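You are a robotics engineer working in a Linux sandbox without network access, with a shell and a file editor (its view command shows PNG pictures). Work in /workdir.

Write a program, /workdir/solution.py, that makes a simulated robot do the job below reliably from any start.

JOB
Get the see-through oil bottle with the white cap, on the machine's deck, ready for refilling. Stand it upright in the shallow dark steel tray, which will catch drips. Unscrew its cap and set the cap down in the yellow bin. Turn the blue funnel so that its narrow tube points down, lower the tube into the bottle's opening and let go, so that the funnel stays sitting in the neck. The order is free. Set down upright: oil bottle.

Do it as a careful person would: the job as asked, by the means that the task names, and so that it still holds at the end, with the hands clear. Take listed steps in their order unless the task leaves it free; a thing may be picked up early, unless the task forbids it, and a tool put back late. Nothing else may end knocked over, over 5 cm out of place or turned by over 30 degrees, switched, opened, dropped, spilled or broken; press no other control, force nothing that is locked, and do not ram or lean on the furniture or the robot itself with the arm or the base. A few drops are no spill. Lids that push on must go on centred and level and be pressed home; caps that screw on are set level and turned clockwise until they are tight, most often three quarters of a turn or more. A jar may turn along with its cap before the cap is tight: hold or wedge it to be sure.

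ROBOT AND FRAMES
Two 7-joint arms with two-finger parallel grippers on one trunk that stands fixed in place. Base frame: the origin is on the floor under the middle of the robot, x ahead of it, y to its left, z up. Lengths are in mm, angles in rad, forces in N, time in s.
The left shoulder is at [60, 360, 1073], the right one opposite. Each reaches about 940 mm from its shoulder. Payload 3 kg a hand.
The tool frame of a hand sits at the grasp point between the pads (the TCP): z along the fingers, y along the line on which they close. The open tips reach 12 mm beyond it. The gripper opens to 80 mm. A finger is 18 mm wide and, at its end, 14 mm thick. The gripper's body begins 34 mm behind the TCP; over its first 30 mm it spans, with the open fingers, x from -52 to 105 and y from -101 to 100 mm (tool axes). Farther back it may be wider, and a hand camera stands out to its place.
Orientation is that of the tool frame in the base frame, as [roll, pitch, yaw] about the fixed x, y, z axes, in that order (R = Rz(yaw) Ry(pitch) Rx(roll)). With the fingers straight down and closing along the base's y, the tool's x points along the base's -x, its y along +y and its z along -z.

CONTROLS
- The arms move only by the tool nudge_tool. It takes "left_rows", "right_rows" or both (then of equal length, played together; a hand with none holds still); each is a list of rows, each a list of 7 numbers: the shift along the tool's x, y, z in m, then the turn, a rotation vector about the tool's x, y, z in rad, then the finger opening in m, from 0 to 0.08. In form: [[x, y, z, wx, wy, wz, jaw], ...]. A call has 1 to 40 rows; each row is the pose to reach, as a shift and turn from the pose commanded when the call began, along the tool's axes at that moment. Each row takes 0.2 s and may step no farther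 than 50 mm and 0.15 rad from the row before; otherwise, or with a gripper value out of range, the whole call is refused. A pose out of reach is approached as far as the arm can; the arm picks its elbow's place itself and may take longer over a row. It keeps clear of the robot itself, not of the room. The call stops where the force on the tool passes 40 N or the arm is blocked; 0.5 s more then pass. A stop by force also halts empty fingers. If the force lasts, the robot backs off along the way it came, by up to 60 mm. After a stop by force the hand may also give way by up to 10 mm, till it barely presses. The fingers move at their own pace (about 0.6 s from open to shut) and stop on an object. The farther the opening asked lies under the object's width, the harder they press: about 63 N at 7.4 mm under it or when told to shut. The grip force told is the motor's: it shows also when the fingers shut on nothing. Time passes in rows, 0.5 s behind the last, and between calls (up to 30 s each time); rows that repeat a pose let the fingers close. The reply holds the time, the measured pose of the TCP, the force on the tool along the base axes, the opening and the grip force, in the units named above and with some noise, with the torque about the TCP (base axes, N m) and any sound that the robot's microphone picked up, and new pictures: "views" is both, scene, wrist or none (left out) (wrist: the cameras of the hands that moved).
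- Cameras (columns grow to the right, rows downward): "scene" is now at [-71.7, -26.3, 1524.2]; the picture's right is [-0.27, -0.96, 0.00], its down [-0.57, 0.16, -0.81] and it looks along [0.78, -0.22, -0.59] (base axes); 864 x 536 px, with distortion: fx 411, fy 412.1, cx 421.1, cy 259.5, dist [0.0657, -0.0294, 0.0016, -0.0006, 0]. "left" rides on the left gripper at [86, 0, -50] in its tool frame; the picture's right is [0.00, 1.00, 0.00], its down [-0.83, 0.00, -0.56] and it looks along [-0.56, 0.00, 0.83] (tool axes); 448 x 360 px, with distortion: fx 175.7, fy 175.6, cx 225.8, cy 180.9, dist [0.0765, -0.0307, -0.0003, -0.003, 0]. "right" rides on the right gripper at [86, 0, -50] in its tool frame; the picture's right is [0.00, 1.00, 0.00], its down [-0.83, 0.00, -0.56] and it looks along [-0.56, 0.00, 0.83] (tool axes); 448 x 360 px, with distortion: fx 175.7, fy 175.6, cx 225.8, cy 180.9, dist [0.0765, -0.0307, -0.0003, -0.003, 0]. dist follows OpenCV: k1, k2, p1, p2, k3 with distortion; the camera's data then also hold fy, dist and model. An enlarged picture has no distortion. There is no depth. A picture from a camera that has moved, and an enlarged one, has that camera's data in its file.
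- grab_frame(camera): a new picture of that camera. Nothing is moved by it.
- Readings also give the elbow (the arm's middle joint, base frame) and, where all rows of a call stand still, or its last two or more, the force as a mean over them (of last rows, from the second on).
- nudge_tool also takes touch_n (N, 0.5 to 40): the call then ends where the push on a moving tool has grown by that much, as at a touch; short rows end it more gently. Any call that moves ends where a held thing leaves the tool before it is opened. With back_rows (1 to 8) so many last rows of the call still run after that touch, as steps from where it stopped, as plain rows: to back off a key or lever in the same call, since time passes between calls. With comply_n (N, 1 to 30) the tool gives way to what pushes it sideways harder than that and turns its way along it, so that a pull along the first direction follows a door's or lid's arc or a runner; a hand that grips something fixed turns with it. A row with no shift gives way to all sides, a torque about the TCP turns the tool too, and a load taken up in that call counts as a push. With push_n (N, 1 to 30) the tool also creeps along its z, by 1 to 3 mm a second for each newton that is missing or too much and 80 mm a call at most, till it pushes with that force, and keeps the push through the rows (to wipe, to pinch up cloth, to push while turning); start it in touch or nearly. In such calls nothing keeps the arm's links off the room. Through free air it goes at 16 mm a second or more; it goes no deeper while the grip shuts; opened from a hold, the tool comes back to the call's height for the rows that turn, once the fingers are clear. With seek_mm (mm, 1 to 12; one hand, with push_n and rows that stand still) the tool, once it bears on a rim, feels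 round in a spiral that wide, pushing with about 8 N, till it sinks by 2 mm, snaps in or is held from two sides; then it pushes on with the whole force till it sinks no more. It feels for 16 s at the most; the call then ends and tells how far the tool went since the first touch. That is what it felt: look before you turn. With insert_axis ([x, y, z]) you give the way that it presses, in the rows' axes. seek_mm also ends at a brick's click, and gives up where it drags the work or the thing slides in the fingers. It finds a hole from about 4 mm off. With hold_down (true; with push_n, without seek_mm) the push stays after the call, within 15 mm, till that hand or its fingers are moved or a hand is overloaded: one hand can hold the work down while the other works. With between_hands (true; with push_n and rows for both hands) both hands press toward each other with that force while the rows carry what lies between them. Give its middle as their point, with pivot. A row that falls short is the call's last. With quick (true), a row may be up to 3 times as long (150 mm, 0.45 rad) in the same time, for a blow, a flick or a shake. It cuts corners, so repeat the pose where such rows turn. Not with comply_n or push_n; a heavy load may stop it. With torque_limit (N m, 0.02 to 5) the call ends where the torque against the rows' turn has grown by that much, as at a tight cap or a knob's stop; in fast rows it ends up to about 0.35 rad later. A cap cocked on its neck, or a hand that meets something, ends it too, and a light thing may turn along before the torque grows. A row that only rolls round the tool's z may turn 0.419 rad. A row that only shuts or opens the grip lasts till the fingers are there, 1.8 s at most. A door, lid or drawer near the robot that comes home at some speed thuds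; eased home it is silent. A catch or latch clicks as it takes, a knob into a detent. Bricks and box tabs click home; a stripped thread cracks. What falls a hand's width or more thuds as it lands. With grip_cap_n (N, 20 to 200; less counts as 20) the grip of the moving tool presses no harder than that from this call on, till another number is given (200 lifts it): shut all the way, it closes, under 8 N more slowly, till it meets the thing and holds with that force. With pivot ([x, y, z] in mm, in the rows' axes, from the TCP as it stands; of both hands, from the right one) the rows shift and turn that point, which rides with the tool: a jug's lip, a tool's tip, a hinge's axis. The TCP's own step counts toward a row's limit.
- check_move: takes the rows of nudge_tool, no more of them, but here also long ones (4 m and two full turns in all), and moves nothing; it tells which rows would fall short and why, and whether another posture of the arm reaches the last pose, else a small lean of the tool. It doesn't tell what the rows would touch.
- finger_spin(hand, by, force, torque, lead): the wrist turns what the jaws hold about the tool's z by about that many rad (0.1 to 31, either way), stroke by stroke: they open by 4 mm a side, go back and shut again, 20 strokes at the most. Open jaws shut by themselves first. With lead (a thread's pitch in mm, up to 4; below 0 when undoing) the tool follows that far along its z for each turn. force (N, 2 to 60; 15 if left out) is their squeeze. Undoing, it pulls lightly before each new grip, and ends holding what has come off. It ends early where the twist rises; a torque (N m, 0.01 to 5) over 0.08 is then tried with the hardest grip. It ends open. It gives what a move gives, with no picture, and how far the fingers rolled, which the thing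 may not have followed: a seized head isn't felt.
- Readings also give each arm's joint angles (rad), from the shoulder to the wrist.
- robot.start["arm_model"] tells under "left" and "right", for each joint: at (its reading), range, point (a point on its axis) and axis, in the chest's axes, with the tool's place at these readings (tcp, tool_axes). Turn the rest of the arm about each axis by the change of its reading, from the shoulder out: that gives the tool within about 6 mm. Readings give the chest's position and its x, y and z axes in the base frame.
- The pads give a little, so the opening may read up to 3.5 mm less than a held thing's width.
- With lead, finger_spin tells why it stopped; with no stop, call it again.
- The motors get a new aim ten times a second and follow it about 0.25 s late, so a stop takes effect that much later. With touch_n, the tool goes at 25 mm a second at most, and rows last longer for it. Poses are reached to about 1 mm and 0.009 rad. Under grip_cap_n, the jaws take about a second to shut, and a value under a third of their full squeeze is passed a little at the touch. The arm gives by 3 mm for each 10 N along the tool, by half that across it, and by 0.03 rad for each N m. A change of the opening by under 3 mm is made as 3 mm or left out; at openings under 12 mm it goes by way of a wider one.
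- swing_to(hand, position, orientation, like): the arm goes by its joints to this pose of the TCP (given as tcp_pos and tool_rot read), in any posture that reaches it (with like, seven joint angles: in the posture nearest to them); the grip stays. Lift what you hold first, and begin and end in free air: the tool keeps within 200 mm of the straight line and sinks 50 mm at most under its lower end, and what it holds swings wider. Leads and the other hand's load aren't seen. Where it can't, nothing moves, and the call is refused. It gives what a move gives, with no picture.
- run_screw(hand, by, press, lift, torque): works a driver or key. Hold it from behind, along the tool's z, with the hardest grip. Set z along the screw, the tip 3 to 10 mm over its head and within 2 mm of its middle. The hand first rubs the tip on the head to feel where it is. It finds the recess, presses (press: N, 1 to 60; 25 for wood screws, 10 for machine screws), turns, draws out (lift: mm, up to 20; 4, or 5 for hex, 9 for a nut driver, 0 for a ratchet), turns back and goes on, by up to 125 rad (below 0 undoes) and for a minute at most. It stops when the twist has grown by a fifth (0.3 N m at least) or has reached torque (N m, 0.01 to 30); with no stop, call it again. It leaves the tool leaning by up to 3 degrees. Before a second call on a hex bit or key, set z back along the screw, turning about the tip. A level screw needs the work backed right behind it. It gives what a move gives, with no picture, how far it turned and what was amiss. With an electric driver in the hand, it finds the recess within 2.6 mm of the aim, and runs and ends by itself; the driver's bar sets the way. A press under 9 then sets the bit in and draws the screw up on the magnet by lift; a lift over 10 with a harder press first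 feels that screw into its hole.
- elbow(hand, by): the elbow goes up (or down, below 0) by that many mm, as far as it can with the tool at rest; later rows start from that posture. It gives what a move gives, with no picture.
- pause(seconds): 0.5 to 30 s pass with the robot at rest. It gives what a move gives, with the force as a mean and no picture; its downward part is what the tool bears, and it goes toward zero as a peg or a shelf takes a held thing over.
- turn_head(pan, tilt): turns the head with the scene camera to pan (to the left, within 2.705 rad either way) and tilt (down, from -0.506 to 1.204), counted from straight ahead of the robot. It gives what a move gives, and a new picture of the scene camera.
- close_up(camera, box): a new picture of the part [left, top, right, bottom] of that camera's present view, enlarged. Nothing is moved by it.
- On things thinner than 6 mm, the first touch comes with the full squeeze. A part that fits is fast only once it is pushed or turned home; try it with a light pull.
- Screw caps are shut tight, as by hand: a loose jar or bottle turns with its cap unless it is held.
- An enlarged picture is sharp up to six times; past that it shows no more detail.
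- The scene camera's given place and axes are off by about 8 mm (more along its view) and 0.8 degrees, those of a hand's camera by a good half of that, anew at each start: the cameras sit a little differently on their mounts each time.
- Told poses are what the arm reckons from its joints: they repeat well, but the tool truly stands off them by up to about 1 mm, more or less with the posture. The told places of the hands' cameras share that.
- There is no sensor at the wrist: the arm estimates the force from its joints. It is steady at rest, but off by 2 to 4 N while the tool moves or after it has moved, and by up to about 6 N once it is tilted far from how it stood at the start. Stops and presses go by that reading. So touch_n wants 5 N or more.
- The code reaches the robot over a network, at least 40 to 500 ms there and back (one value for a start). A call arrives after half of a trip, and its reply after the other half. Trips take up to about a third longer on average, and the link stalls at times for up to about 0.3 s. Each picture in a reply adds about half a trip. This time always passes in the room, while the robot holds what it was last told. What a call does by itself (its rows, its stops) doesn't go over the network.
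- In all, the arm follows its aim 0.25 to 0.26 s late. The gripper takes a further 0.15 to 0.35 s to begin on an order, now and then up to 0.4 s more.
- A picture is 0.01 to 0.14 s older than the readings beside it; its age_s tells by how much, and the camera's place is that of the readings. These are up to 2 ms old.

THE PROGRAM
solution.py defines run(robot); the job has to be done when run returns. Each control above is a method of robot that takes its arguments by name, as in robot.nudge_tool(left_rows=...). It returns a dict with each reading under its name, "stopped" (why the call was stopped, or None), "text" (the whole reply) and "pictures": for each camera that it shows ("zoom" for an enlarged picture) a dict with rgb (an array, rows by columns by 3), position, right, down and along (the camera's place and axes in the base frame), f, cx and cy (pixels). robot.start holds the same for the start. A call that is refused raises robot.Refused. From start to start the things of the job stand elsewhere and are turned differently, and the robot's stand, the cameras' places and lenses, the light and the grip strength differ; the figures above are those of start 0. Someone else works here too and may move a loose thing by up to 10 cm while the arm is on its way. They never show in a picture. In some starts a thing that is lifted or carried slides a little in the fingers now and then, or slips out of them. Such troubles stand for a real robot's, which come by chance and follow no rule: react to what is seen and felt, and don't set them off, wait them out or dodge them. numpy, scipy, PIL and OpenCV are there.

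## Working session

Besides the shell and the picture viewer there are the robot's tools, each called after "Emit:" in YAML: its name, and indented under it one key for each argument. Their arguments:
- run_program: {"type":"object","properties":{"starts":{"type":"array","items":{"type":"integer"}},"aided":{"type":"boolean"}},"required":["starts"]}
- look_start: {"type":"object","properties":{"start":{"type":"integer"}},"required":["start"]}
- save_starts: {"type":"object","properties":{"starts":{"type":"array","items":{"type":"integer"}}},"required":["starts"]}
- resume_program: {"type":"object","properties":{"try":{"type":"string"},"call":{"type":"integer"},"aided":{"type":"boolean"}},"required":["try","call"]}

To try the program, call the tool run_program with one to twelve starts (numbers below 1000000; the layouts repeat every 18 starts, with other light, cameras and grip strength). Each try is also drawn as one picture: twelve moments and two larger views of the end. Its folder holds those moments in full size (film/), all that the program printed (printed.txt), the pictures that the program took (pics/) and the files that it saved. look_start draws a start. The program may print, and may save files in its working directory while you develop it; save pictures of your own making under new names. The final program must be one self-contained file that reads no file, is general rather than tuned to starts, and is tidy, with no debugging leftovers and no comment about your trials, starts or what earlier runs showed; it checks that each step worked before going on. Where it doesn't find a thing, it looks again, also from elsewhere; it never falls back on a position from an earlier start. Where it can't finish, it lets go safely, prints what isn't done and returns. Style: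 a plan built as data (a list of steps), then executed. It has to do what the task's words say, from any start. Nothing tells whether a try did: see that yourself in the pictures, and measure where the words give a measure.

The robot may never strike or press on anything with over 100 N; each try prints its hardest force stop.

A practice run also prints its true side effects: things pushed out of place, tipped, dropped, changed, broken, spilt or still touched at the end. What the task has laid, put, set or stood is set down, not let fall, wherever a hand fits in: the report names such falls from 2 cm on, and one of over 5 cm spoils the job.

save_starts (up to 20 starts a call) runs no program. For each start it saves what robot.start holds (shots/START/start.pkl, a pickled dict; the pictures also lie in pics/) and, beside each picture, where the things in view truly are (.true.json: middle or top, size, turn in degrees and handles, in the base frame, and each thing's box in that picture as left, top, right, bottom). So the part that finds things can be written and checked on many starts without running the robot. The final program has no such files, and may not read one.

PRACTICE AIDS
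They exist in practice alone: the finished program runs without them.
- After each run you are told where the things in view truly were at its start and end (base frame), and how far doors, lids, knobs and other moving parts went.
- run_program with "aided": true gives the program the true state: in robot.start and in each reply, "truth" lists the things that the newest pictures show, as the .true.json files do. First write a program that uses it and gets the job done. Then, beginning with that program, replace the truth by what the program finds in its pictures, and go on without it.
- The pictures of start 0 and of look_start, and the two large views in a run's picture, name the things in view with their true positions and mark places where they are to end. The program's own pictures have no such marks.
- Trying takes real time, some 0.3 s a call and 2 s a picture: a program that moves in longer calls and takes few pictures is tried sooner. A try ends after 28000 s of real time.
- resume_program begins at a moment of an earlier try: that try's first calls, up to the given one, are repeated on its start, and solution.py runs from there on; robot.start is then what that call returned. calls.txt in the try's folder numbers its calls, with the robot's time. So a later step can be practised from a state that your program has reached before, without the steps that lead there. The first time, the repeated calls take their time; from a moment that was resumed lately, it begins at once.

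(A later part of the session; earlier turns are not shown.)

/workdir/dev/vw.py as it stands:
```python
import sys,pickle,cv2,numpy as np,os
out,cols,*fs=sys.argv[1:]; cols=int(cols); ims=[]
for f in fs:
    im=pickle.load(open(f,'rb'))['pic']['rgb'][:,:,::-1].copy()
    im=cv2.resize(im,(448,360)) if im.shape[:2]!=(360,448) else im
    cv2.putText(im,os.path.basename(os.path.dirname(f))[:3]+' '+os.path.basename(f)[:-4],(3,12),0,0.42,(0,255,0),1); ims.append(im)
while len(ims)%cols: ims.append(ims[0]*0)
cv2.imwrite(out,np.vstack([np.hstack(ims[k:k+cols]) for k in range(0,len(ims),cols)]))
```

View /workdir/runs/019_start2/film.png

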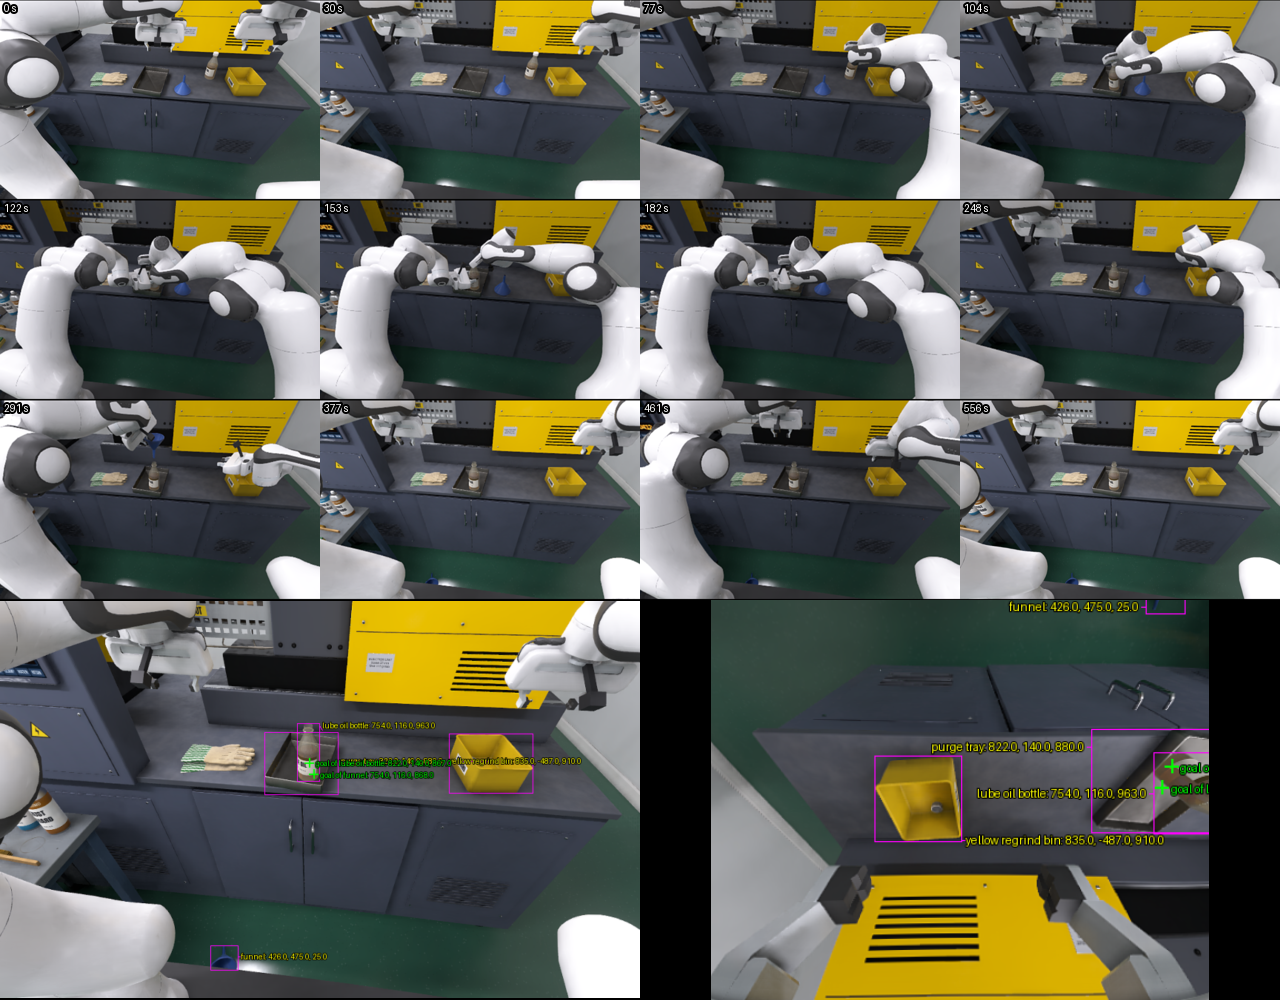

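```bash
cd /workdir && for d in runs/018_* runs/019_*; do echo "## $d"; grep -A6 -E "^[0-9]+ l .* w2[34]\.[0-9]/" $d/log.txt | grep -E "funnel|w2[34]" | cut -c1-130 | head -6; done; ls runs/019_start2 | head -80
```

```text
## runs/018_start100
130 l t345.3 n4 [695.8 180.8 1122.4] F[1.4 -1.0 0.6] w24.2/0.1 q[0.2 0.1 0.04 1.98 0.5 0.62 0.63]
131 l t347.4 n8 [669.2 208.4 1180.7] F[1.1 -0.9 -0.7] w24.2/0.1 q[0.17 -0.04 0.02 2.0 0.48 0.74 0.64]
   133 see funnel x2 ok q0.80/0.00 n5 [ 732.3  146.6 1133.1] tilt 179.1 yaw -149 err [0.7 0.2 0.5] dtilt 0.1
## runs/018_start101
118 l t266.0 n4 [712.2 157.0 1120.7] F[0.8 0.3 -0.5] w24.4/0.1 q[0.48 0.16 -0.22 1.92 0.58 0.6 0.65]
119 l t268.2 n8 [684.0 186.1 1177.5] F[2.6 1.7 -2.4] w24.4/0.0 q[0.46 0.01 -0.24 1.97 0.5 0.69 0.69]
   121 see funnel x2 ok q0.88/0.00 n1 [ 749.7  121.1 1133.5] tilt 179.5 yaw -74 err [-0.8 -0.1  0.9] dtilt 0.5
## runs/018_start102
116 l t298.5 n4 [765.6 158.4 1120.6] F[-0.2 0.1 1.8] w24.5/0.1 q[0.38 0.32 -0.16 1.69 0.55 0.69 0.64]
117 l t300.9 n8 [737.9 187.0 1177.5] F[0.1 1.2 1.2] w24.5/0.0 q[0.36 0.18 -0.18 1.74 0.52 0.77 0.64]
   119 see funnel x2 ok q0.81/0.00 n1 [ 804.2  122.7 1133.2] tilt 179.2 yaw -169 err [1.2 2.7 0.6] dtilt 0.2
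## runs/018_start103
122 l t291.2 n4 [756.7 88.0 1120.1] F[0.2 -0.2 0.5] w23.6/0.0 q[0.47 0.35 -0.14 1.66 0.52 0.63 0.71]
123 l t293.6 n7 [727.6 116.7 1176.2] F[0.2 -1.3 -0.7] w23.6/0.0 q[0.46 0.19 -0.16 1.75 0.47 0.69 0.74]
   125 see funnel x2 ok q0.67/0.00 n5 [ 790.8   52.1 1134. ] tilt 178.8 yaw 5 err [-2.   2.2  1.5] dtilt -0.2
## runs/018_start104
129 l t309.9 n4 [806.3 72.2 1119.1] F[0.4 1.3 0.4] w23.6/0.0 q[0.6 0.55 -0.34 1.39 0.66 0.74 0.76]
130 l t312.2 n8 [777.6 101.3 1176.8] F[0.4 0.5 -0.1] w23.6/0.1 q[0.61 0.38 -0.38 1.5 0.6 0.79 0.79]
   132 see funnel x2 ok q0.68/0.00 n5 [ 842.1   36.7 1133.1] tilt 179.4 yaw -165 err [-0.9  0.9  0.6] dtilt 0.4
## runs/018_start105
121 l t274.3 n4 [756.0 90.1 1120.7] F[0.7 0.8 0.2] w23.8/0.0 q[0.38 0.34 -0.04 1.67 0.46 0.62 0.84]
122 l t276.5 n8 [727.0 118.5 1178.8] F[1.2 0.7 -1.2] w23.8/0.0 q[0.36 0.19 -0.06 1.74 0.44 0.7 0.83]
   124 see funnel x2 ok q0.79/0.00 n5 [ 791.6   54.7 1134.4] tilt 179.7 yaw -66 err [-4.3 -1.8  2. ] dtilt -0.3
## runs/018_start106
## runs/018_start107
128 l t300.6 n4 [759.4 77.4 1121.5] F[-0.9 1.2 0.7] w24.2/0.1 q[0.6 0.39 -0.28 1.61 0.54 0.68 0.76]
      * funnel [787.0, 39.0, 1072.0] -160.0 172
129 l t302.8 n7 [733.3 104.9 1178.7] F[-0.1 -0.2 -2.3] w24.2/0.1 q[0.6 0.24 -0.3 1.68 0.48 0.74 0.79]
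      * funnel [789.0, 37.0, 1070.0] -155.0 178
   131 see funnel x2 ok q0.81/0.00 n2 [ 798.8   40.2 1131.7] tilt 177.9 yaw -170 err [ 0.3  3.7 -0.9] dtilt -0.1
## runs/018_start108
## runs/018_start13
122 l t316.9 n4 [762.4 93.5 1122.0] F[2.5 0.9 -1.8] w24.4/0.1 q[0.57 0.39 -0.29 1.57 0.49 0.76 0.72]
123 l t319.2 n7 [736.8 119.4 1181.5] F[3.7 0.3 -4.5] w24.4/0.1 q[0.57 0.25 -0.31 1.63 0.44 0.83 0.74]
   125 see funnel x2 ok q0.75/0.00 n5 [ 792.8   54.1 1134.3] tilt 179.1 yaw -0 err [-2.   2.1  1.8] dtilt -0.9
## runs/018_start14
122 l t272.4 n4 [807.4 70.7 1121.0] F[0.7 0.4 1.1] w23.8/0.0 q[0.58 0.55 -0.33 1.37 0.64 0.76 0.8]
123 l t274.9 n8 [777.8 98.4 1178.3] F[1.2 -0.5 0.0] w23.8/0.0 q[0.61 0.39 -0.36 1.48 0.57 0.79 0.83]
   125 see funnel x2 ok q0.83/0.00 n1 [ 843.6   35.5 1133.8] tilt 179.2 yaw -169 err [-0.4  0.8  0.4] dtilt 0.2
## runs/018_start15
## runs/019_start106
120 l t273.8 n4 [695.2 180.9 1120.0] F[1.3 -1.4 0.2] w24.3/0.0 q[0.25 0.09 -0.0 2.0 0.59 0.58 0.62]
121 l t276.0 n8 [666.6 209.7 1176.7] F[0.7 0.3 0.3] w24.3/0.1 q[0.22 -0.06 -0.03 2.04 0.54 0.7 0.66]
   123 see funnel x2 ok q0.80/0.00 n2 [ 730.5  144.7 1133.4] tilt 179.2 yaw -45 err [1.2 2.  1. ] dtilt -0.8
## runs/019_start108
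138 l t281.9 n4 [809.4 137.6 1121.9] F[2.7 1.4 -2.6] w23.8/0.1 q[0.52 0.5 -0.36 1.44 0.66 0.8 0.72]
139 l t284.1 n8 [780.8 167.0 1179.1] F[1.1 1.6 -3.5] w23.8/0.0 q[0.53 0.35 -0.38 1.53 0.61 0.85 0.73]
   141 see funnel x2 ok q0.73/0.00 n5 [ 845.3  102.8 1134.1] tilt 178.8 yaw -141 err [ 2.4 -3.4  1.6] dtilt -0.2
## runs/019_start2
129 l t313.5 n4 [716.7 153.1 1122.0] F[-0.3 -1.3 -0.3] w23.8/0.0 q[0.3 0.18 -0.03 1.88 0.5 0.62 0.72]
      * funnel [755.0, 127.0, 1072.0] 75.0 173
130 l t315.8 n8 [689.3 180.9 1180.1] F[-0.2 -2.7 -1.6] w23.8/0.1 q[0.28 0.03 -0.05 1.92 0.45 0.73 0.74] >> heard: thud
      * funnel [559.0, 353.0, 779.0] 10.0 37
      * funnel [454.0, 481.0, 55.0] 51.0 104
      * funnel [462.0, 491.0, 40.0] 152.0 119
calls.txt
film
film.png
log.txt
pics
printed.txt
s000.pkl
s013.pkl
s038.pkl
s085.pkl
s096.pkl
s116.pkl
s132.pkl
s142.pkl
s146.pkl
s156.pkl
s160.pkl
s170.pkl
s174.pkl
s184.pkl
solution.py
v003_right.pkl
v006_right_zoom.pkl
v011_left_zoom.pkl
v015_right.pkl
v017_right.pkl
v019_left.pkl
v022_right.pkl
v025_right.pkl
v030_right.pkl
v031_left.pkl
v037_right.pkl
v040_left.pkl
v043_left.pkl
v045_right.pkl
v084_left.pkl
v088_right.pkl
v090_right.pkl
v096_right.pkl
v098_right.pkl
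v101_right.pkl
v106_right.pkl
v108_left.pkl
v109_right.pkl
v112_left.pkl
v113_right.pkl
v117_left.pkl
v121_left.pkl
v122_right.pkl
v124_left.pkl
v125_right.pkl
v131_left.pkl
v132_right.pkl
v134_right.pkl
v136_right.pkl
v138_left.pkl
v140_right.pkl
v142_left.pkl
v148_right.pkl
v150_right.pkl
v152_left.pkl
v154_right.pkl
v156_left.pkl
v162_right.pkl
v164_right.pkl
v166_left.pkl
v168_right.pkl
v170_left.pkl
v176_right.pkl
v178_right.pkl
v180_left.pkl
v182_right.pkl
v184_left.pkl
```

```bash
cd /workdir && python3 dev/vw.py pics/x.png 3 runs/019_start2/v11[2-7]*.pkl runs/019_start2/v12[45]*.pkl runs/019_start2/v13[12]*.pkl; ls runs/019_start2/v1[123]*
```

```text
runs/019_start2/v112_left.pkl
runs/019_start2/v113_right.pkl
runs/019_start2/v117_left.pkl
runs/019_start2/v121_left.pkl
runs/019_start2/v122_right.pkl
runs/019_start2/v124_left.pkl
runs/019_start2/v125_right.pkl
runs/019_start2/v131_left.pkl
runs/019_start2/v132_right.pkl
runs/019_start2/v134_right.pkl
runs/019_start2/v136_right.pkl
runs/019_start2/v138_left.pkl
```

View /workdir/pics/x.png

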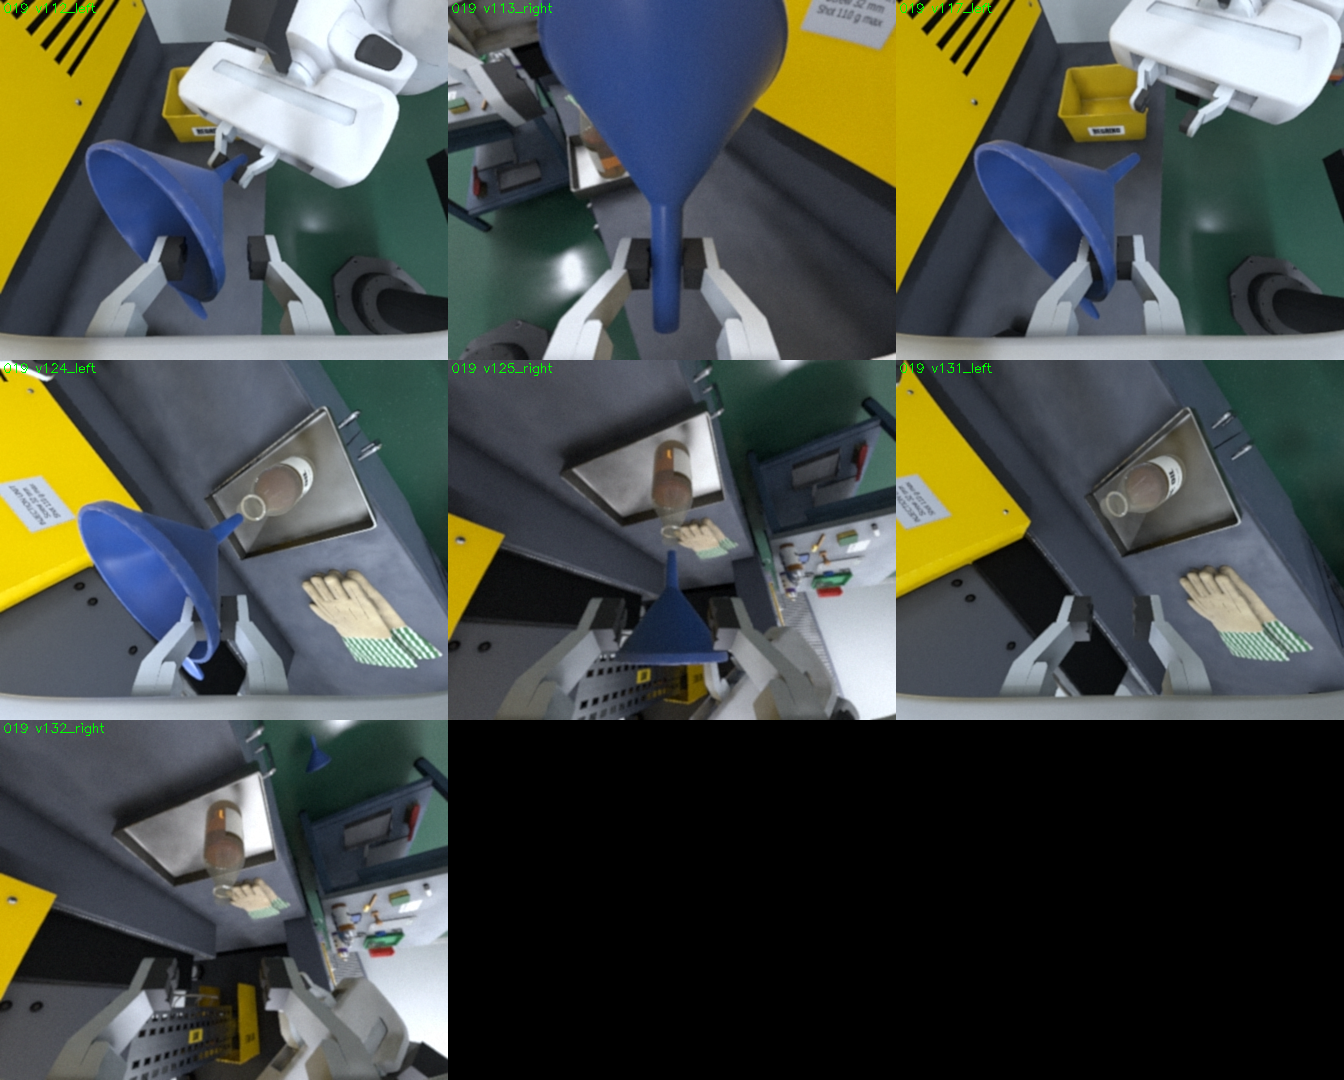

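```bash
cd /workdir && sed -n '125,132p' runs/019_start2/calls.txt | cut -c1-250; cat > solution.py <<'EOF'
import numpy as np, pickle
def run(robot):
    n=[0]
    def show(tag,r):
        f=[(t['centre'],t['yaw'],t['tilt']) for t in r.get('truth') or [] if t['name']=='funnel' and 'tilt' in t]
        print(tag,r['left_tcp_pos'],r['left_gripper_width'],r['left_grasp_force'],r['left_contact_force'],f)
    def snap():
        for cam,box in (('left',[60,120,320,340]),('right',[130,150,330,320])):
            r=robot.close_up(camera=cam,box=box); n[0]+=1
            pickle.dump({'pic':r['pictures']['zoom']},open(f'v{n[0]:03d}_{cam}.pkl','wb'))
        show('snap',r)
    snap()
    for jaw in (12,24,36,50):
        r=robot.nudge_tool(left_rows=[[0,0,0,0,0,0,jaw/1000]]*4); show(jaw,r); snap()
EOF
```

```text
125 303.1 s grab_frame
126 309.2 s nudge_tool
127 310.1 s nudge_tool
128 311.5 s nudge_tool
129 313.5 s nudge_tool
130 315.8 s nudge_tool
131 316.0 s grab_frame
132 316.4 s grab_frame
```

Emit:
resume_program:
  try: "019_start2"
  call: 128
  aided: true

```text
start 2: the program crashed; ended at 312 s after 2 calls; force stops 0; side effects: funnel is still touched; picture: runs/020_start2/film.png
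truly, at the start (base frame, mm): lube oil bottle middle [939.0, -290.0, 959.0], turned -178.0 degrees; purge tray middle [822.0, 140.0, 880.0], turned 83.0 degrees; yellow regrind bin middle [835.0, -487.0, 910.0], turned -174.0 degrees; funnel middle [762.0, -88.0, 922.0], turned -30.0 degrees; oil bottle top [939.0, -290.0, 864.0], turned -178.0 degrees
truly, at the end (base frame, mm): lube oil bottle middle [753.0, 116.0, 963.0], turned -144.0 degrees; purge tray middle [822.0, 140.0, 880.0], turned 83.0 degrees; yellow regrind bin middle [835.0, -487.0, 910.0], turned -174.0 degrees; funnel middle [756.0, 126.0, 1070.0], turned 75.0 degrees; oil bottle top [754.0, 116.0, 868.0], turned -144.0 degrees; work gloves middle [818.0, 448.0, 873.0], turned -85.0 degrees
truly, parts that move: injection unit slides from 0 (shut) to 240 (open) mm: 0 at the start, 0 to 0 on the way, 0 at the end
Traceback (most recent call last):
  File "solution.py", line 12, in run
    snap()
    ~~~~^^
  File "solution.py", line 11, in snap
    show('snap',r)
    ~~~~^^^^^^^^^^
  File "solution.py", line 6, in show
    print(tag,r['left_tcp_pos'],r['left_gripper_width'],r['left_grasp_force'],r['left_contact_force'],f)
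              ~^^^^^^^^^^^^^^^^
KeyError: 'left_tcp_pos'
```

```bash
cd /workdir && sed -i "s/print(tag,r\['left_tcp_pos'\],r\['left_gripper_width'\],r\['left_grasp_force'\],r\['left_contact_force'\],f)/print(tag,*[r.get('left_'+k) for k in ('tcp_pos','gripper_width','grasp_force','contact_force')],f)/" solution.py
```

```text
(no output)
```

Emit:
resume_program:
  try: "019_start2"
  call: 128
  aided: true

```text
start 2: the program ran to its end; ended at 322 s after 14 calls; force stops 0; side effects: none; picture: runs/021_start2/film.png
truly, at the start (base frame, mm): lube oil bottle middle [939.0, -290.0, 959.0], turned -178.0 degrees; purge tray middle [822.0, 140.0, 880.0], turned 83.0 degrees; yellow regrind bin middle [835.0, -487.0, 910.0], turned -174.0 degrees; funnel middle [762.0, -88.0, 922.0], turned -30.0 degrees; oil bottle top [939.0, -290.0, 864.0], turned -178.0 degrees
truly, at the end (base frame, mm): lube oil bottle middle [754.0, 116.0, 963.0], turned -144.0 degrees; purge tray middle [822.0, 140.0, 880.0], turned 83.0 degrees; yellow regrind bin middle [835.0, -487.0, 910.0], turned -174.0 degrees; funnel middle [756.0, 126.0, 1070.0], turned 74.0 degrees; oil bottle top [754.0, 116.0, 868.0], turned -144.0 degrees; work gloves middle [818.0, 448.0, 873.0], turned -85.0 degrees
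snap None None None None [([756.0, 126.0, 1070.0], 75.0, 180)]
12 [716.6, 153.3, 1122.1] 11.8 0.1 [-0.3, -1.5, -0.4] [([756.0, 126.0, 1071.0], 75.0, 177)]
snap None None None None [([756.0, 126.0, 1071.0], 75.0, 177)]
24 [716.6, 153.2, 1122.1] 23.8 0.0 [-0.4, -1.2, -0.3] [([756.0, 127.0, 1070.0], 75.0, 175)]
snap None None None None [([756.0, 126.0, 1070.0], 74.0, 177)]
36 [716.6, 153.3, 1122.1] 35.8 0.1 [-0.5, -1.3, -0.3] [([756.0, 126.0, 1070.0], 74.0, 177)]
snap None None None None [([756.0, 126.0, 1070.0], 74.0, 177)]
50 [716.6, 153.3, 1122.1] 49.8 0.1 [-0.5, -1.3, -0.3] [([756.0, 126.0, 1070.0], 74.0, 177)]
snap None None None None [([756.0, 126.0, 1070.0], 74.0, 177)]
```

```bash
cd /workdir && d=$(ls -d runs/* | tail -1); python3 dev/vw.py pics/x.png 4 $d/v*.pkl
```

```text
(no output)
```

View /workdir/pics/x.png

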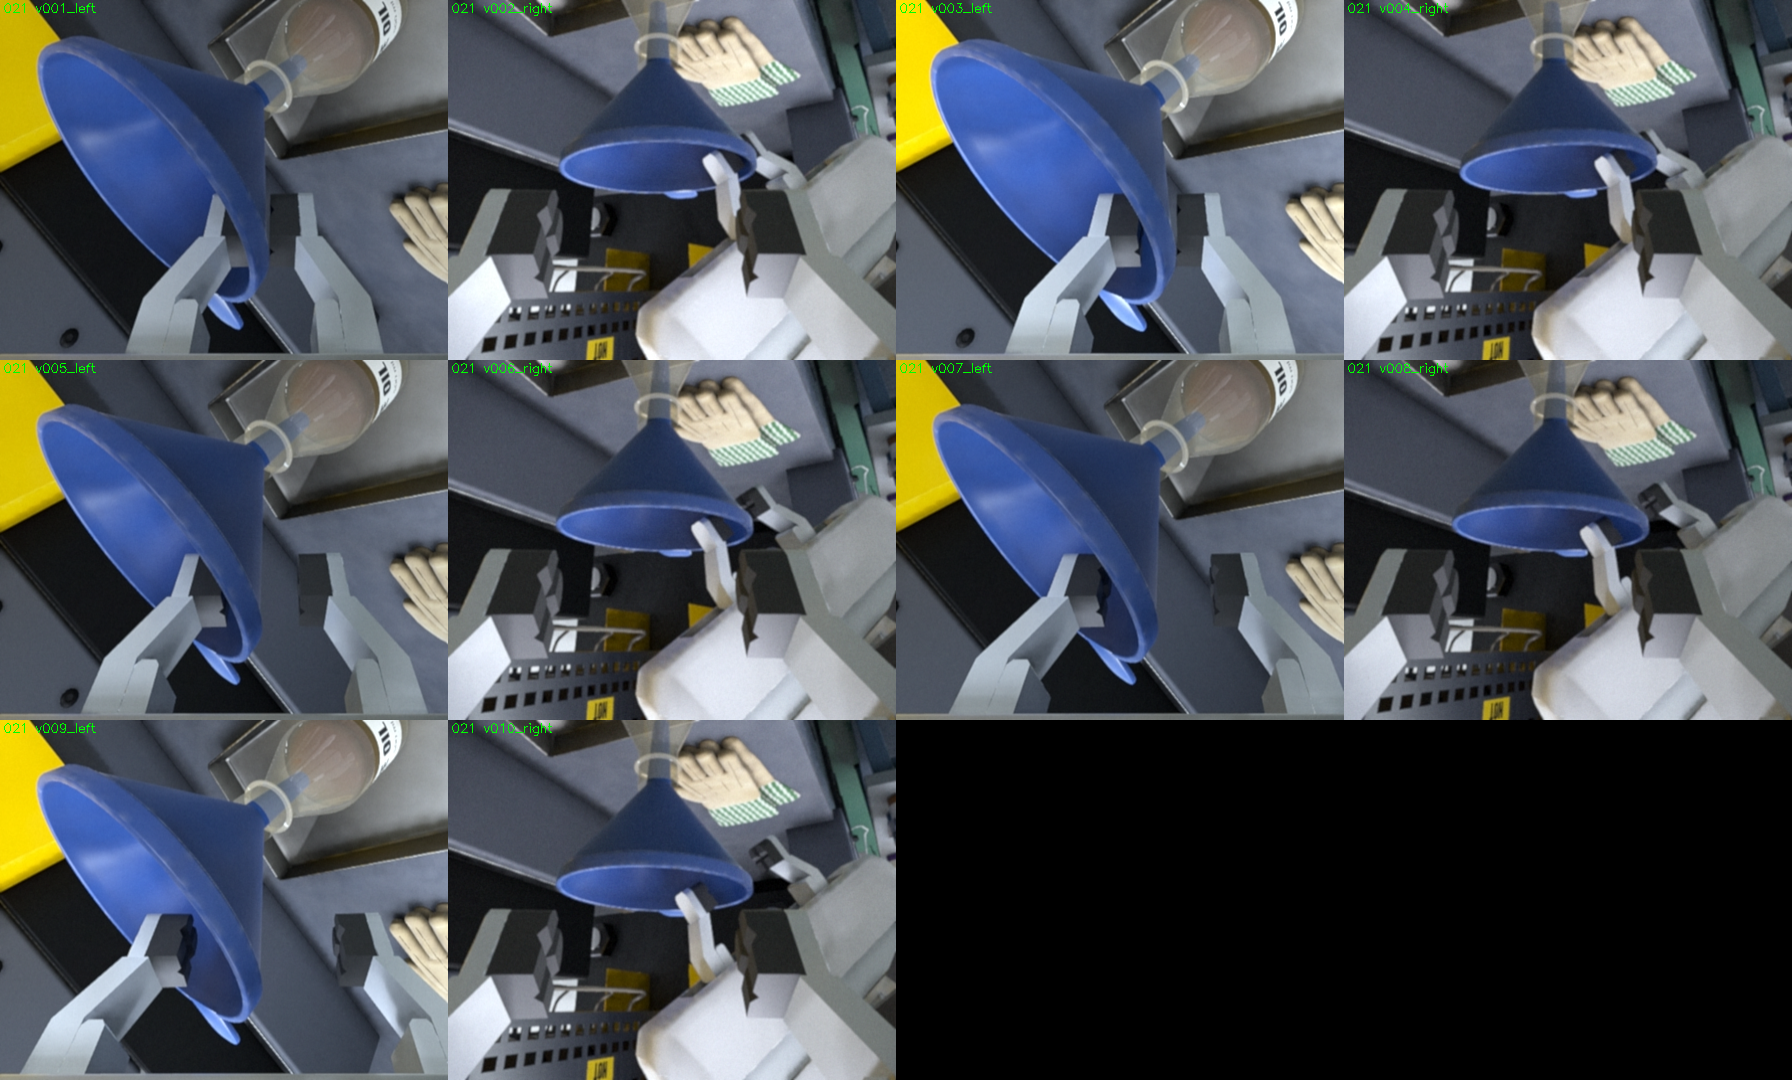

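```bash
cd /workdir && sed -i "s/for jaw in (12,24,36,50)/for jaw in (24,36,50)/" solution.py
```

```text
(no output)
```

Emit:
resume_program:
  try: "019_start2"
  call: 129
  aided: true

```text
start 2: the program ran to its end; ended at 322 s after 11 calls; force stops 0; side effects: none; picture: runs/022_start2/film.png
truly, at the start (base frame, mm): lube oil bottle middle [939.0, -290.0, 959.0], turned -178.0 degrees; purge tray middle [822.0, 140.0, 880.0], turned 83.0 degrees; yellow regrind bin middle [835.0, -487.0, 910.0], turned -174.0 degrees; funnel middle [762.0, -88.0, 922.0], turned -30.0 degrees; oil bottle top [939.0, -290.0, 864.0], turned -178.0 degrees
truly, at the end (base frame, mm): lube oil bottle middle [754.0, 116.0, 963.0], turned -144.0 degrees; purge tray middle [822.0, 140.0, 880.0], turned 83.0 degrees; yellow regrind bin middle [835.0, -487.0, 910.0], turned -174.0 degrees; funnel middle [756.0, 126.0, 1070.0], turned 74.0 degrees; oil bottle top [754.0, 116.0, 868.0], turned -144.0 degrees; work gloves middle [818.0, 448.0, 873.0], turned -85.0 degrees
snap None None None None [([755.0, 127.0, 1072.0], 75.0, 173)]
24 [716.6, 153.3, 1122.1] 23.8 0.0 [-0.3, -1.3, -0.4] [([755.0, 127.0, 1072.0], 75.0, 173)]
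snap None None None None [([755.0, 127.0, 1072.0], 75.0, 173)]
36 [716.6, 153.3, 1122.1] 35.8 0.0 [-0.5, -1.3, -0.2] [([756.0, 126.0, 1070.0], 74.0, 177)]
snap None None None None [([756.0, 126.0, 1070.0], 74.0, 177)]
50 [716.6, 153.3, 1122.1] 49.8 0.1 [-0.5, -1.3, -0.3] [([756.0, 126.0, 1070.0], 74.0, 177)]
snap None None None None [([756.0, 126.0, 1070.0], 74.0, 177)]
```

```bash
cd /workdir && d=$(ls -d runs/* | tail -1); python3 dev/vw.py pics/x.png 4 $d/v*.pkl
```

```text
(no output)
```

View /workdir/pics/x.png

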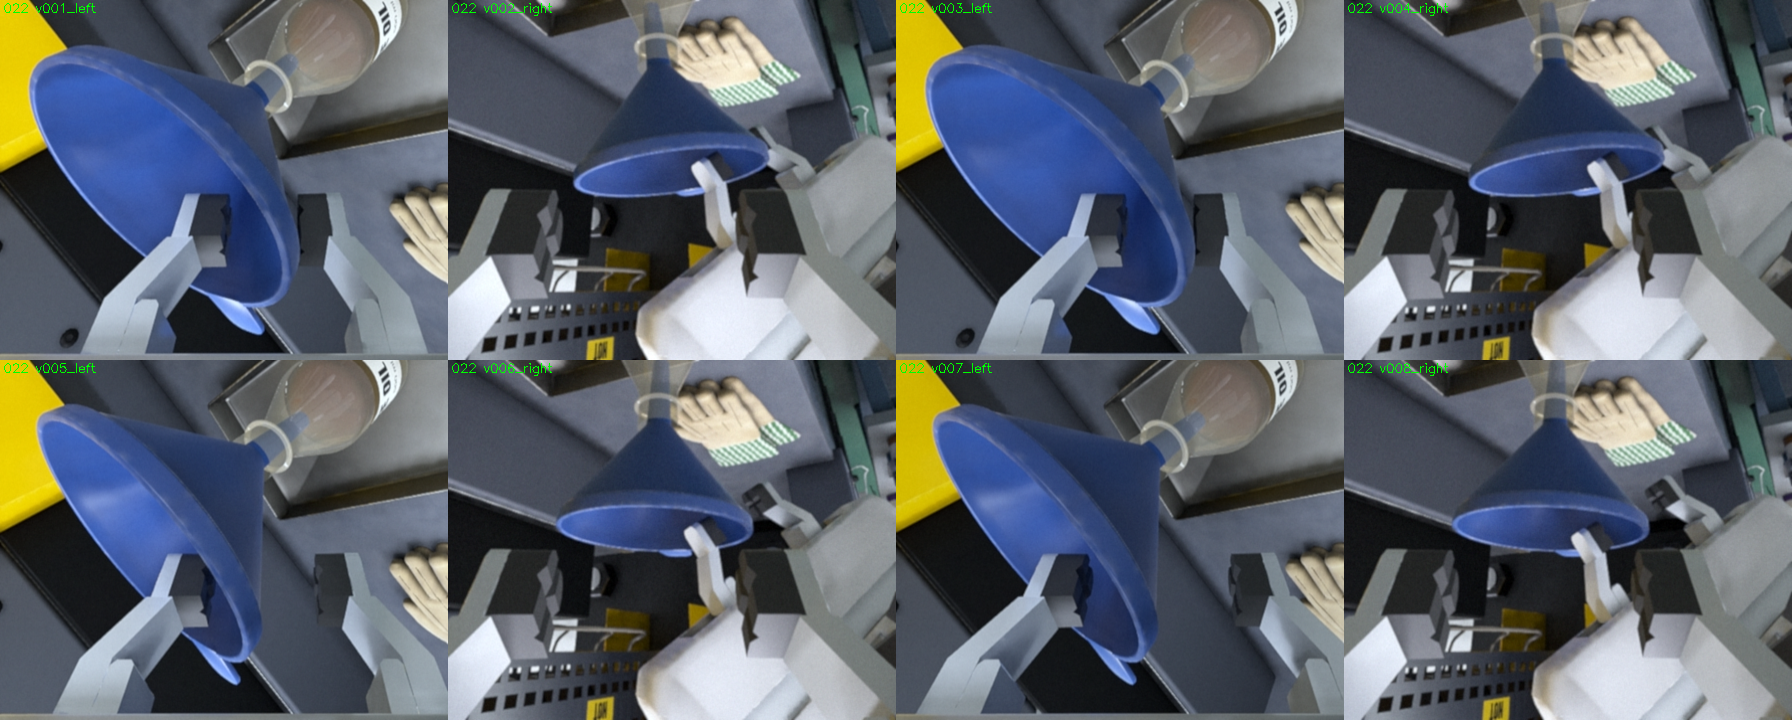

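```bash
cd /workdir && cat > solution.py <<'EOF'
import numpy as np, pickle
def run(robot):
    def show(tag,r):
        f=[(t['name'][-6:],t['centre'],t['yaw'],t['tilt']) for t in r.get('truth') or [] if t['name'] in('funnel','lube oil bottle') and 'tilt' in t]
        print(tag,*[r.get('left_'+k) for k in ('tcp_pos','gripper_width','grasp_force','contact_force')],f)
    for jaw in (80,):
        r=robot.nudge_tool(left_rows=[[0,0,0,0,0,0,jaw/1000]]*4); show(jaw,r); show('pic',robot.grab_frame(camera='right'))
    r=robot.nudge_tool(left_rows=[[0,0,-0.01*k,0,0,0,jaw/1000] for k in range(1,8)]); show('back',r); show('pic',robot.grab_frame(camera='right'))
EOF
```

```text
(no output)
```

Emit:
resume_program:
  try: "019_start2"
  call: 128
  aided: true

```text
start 2: the program ran to its end; ended at 317 s after 4 calls; force stops 0; side effects: none; picture: runs/023_start2/film.png
truly, at the start (base frame, mm): lube oil bottle middle [939.0, -290.0, 959.0], turned -178.0 degrees; purge tray middle [822.0, 140.0, 880.0], turned 83.0 degrees; yellow regrind bin middle [835.0, -487.0, 910.0], turned -174.0 degrees; funnel middle [762.0, -88.0, 922.0], turned -30.0 degrees; oil bottle top [939.0, -290.0, 864.0], turned -178.0 degrees
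truly, at the end (base frame, mm): lube oil bottle middle [754.0, 116.0, 963.0], turned -144.0 degrees; purge tray middle [822.0, 140.0, 880.0], turned 83.0 degrees; yellow regrind bin middle [835.0, -487.0, 910.0], turned -174.0 degrees; funnel middle [758.0, 125.0, 1070.0], turned 64.0 degrees; oil bottle top [754.0, 116.0, 868.0], turned -144.0 degrees; work gloves middle [818.0, 448.0, 873.0], turned -85.0 degrees
80 [716.6, 153.1, 1121.8] 79.8 0.0 [-0.8, -0.1, 0.3] [('bottle', [754.0, 116.0, 963.0], -144.0, 0), ('funnel', [758.0, 125.0, 1070.0], 64.0, 176)]
pic None None None None [('bottle', [754.0, 116.0, 963.0], -144.0, 0), ('funnel', [758.0, 125.0, 1070.0], 64.0, 176)]
back [689.0, 180.7, 1180.5] 79.8 0.1 [-1.9, -2.2, 1.1] [('bottle', [754.0, 116.0, 963.0], -144.0, 0), ('funnel', [758.0, 125.0, 1070.0], 64.0, 176)]
pic None None None None [('bottle', [754.0, 116.0, 963.0], -144.0, 0), ('funnel', [758.0, 125.0, 1070.0], 64.0, 176)]
```

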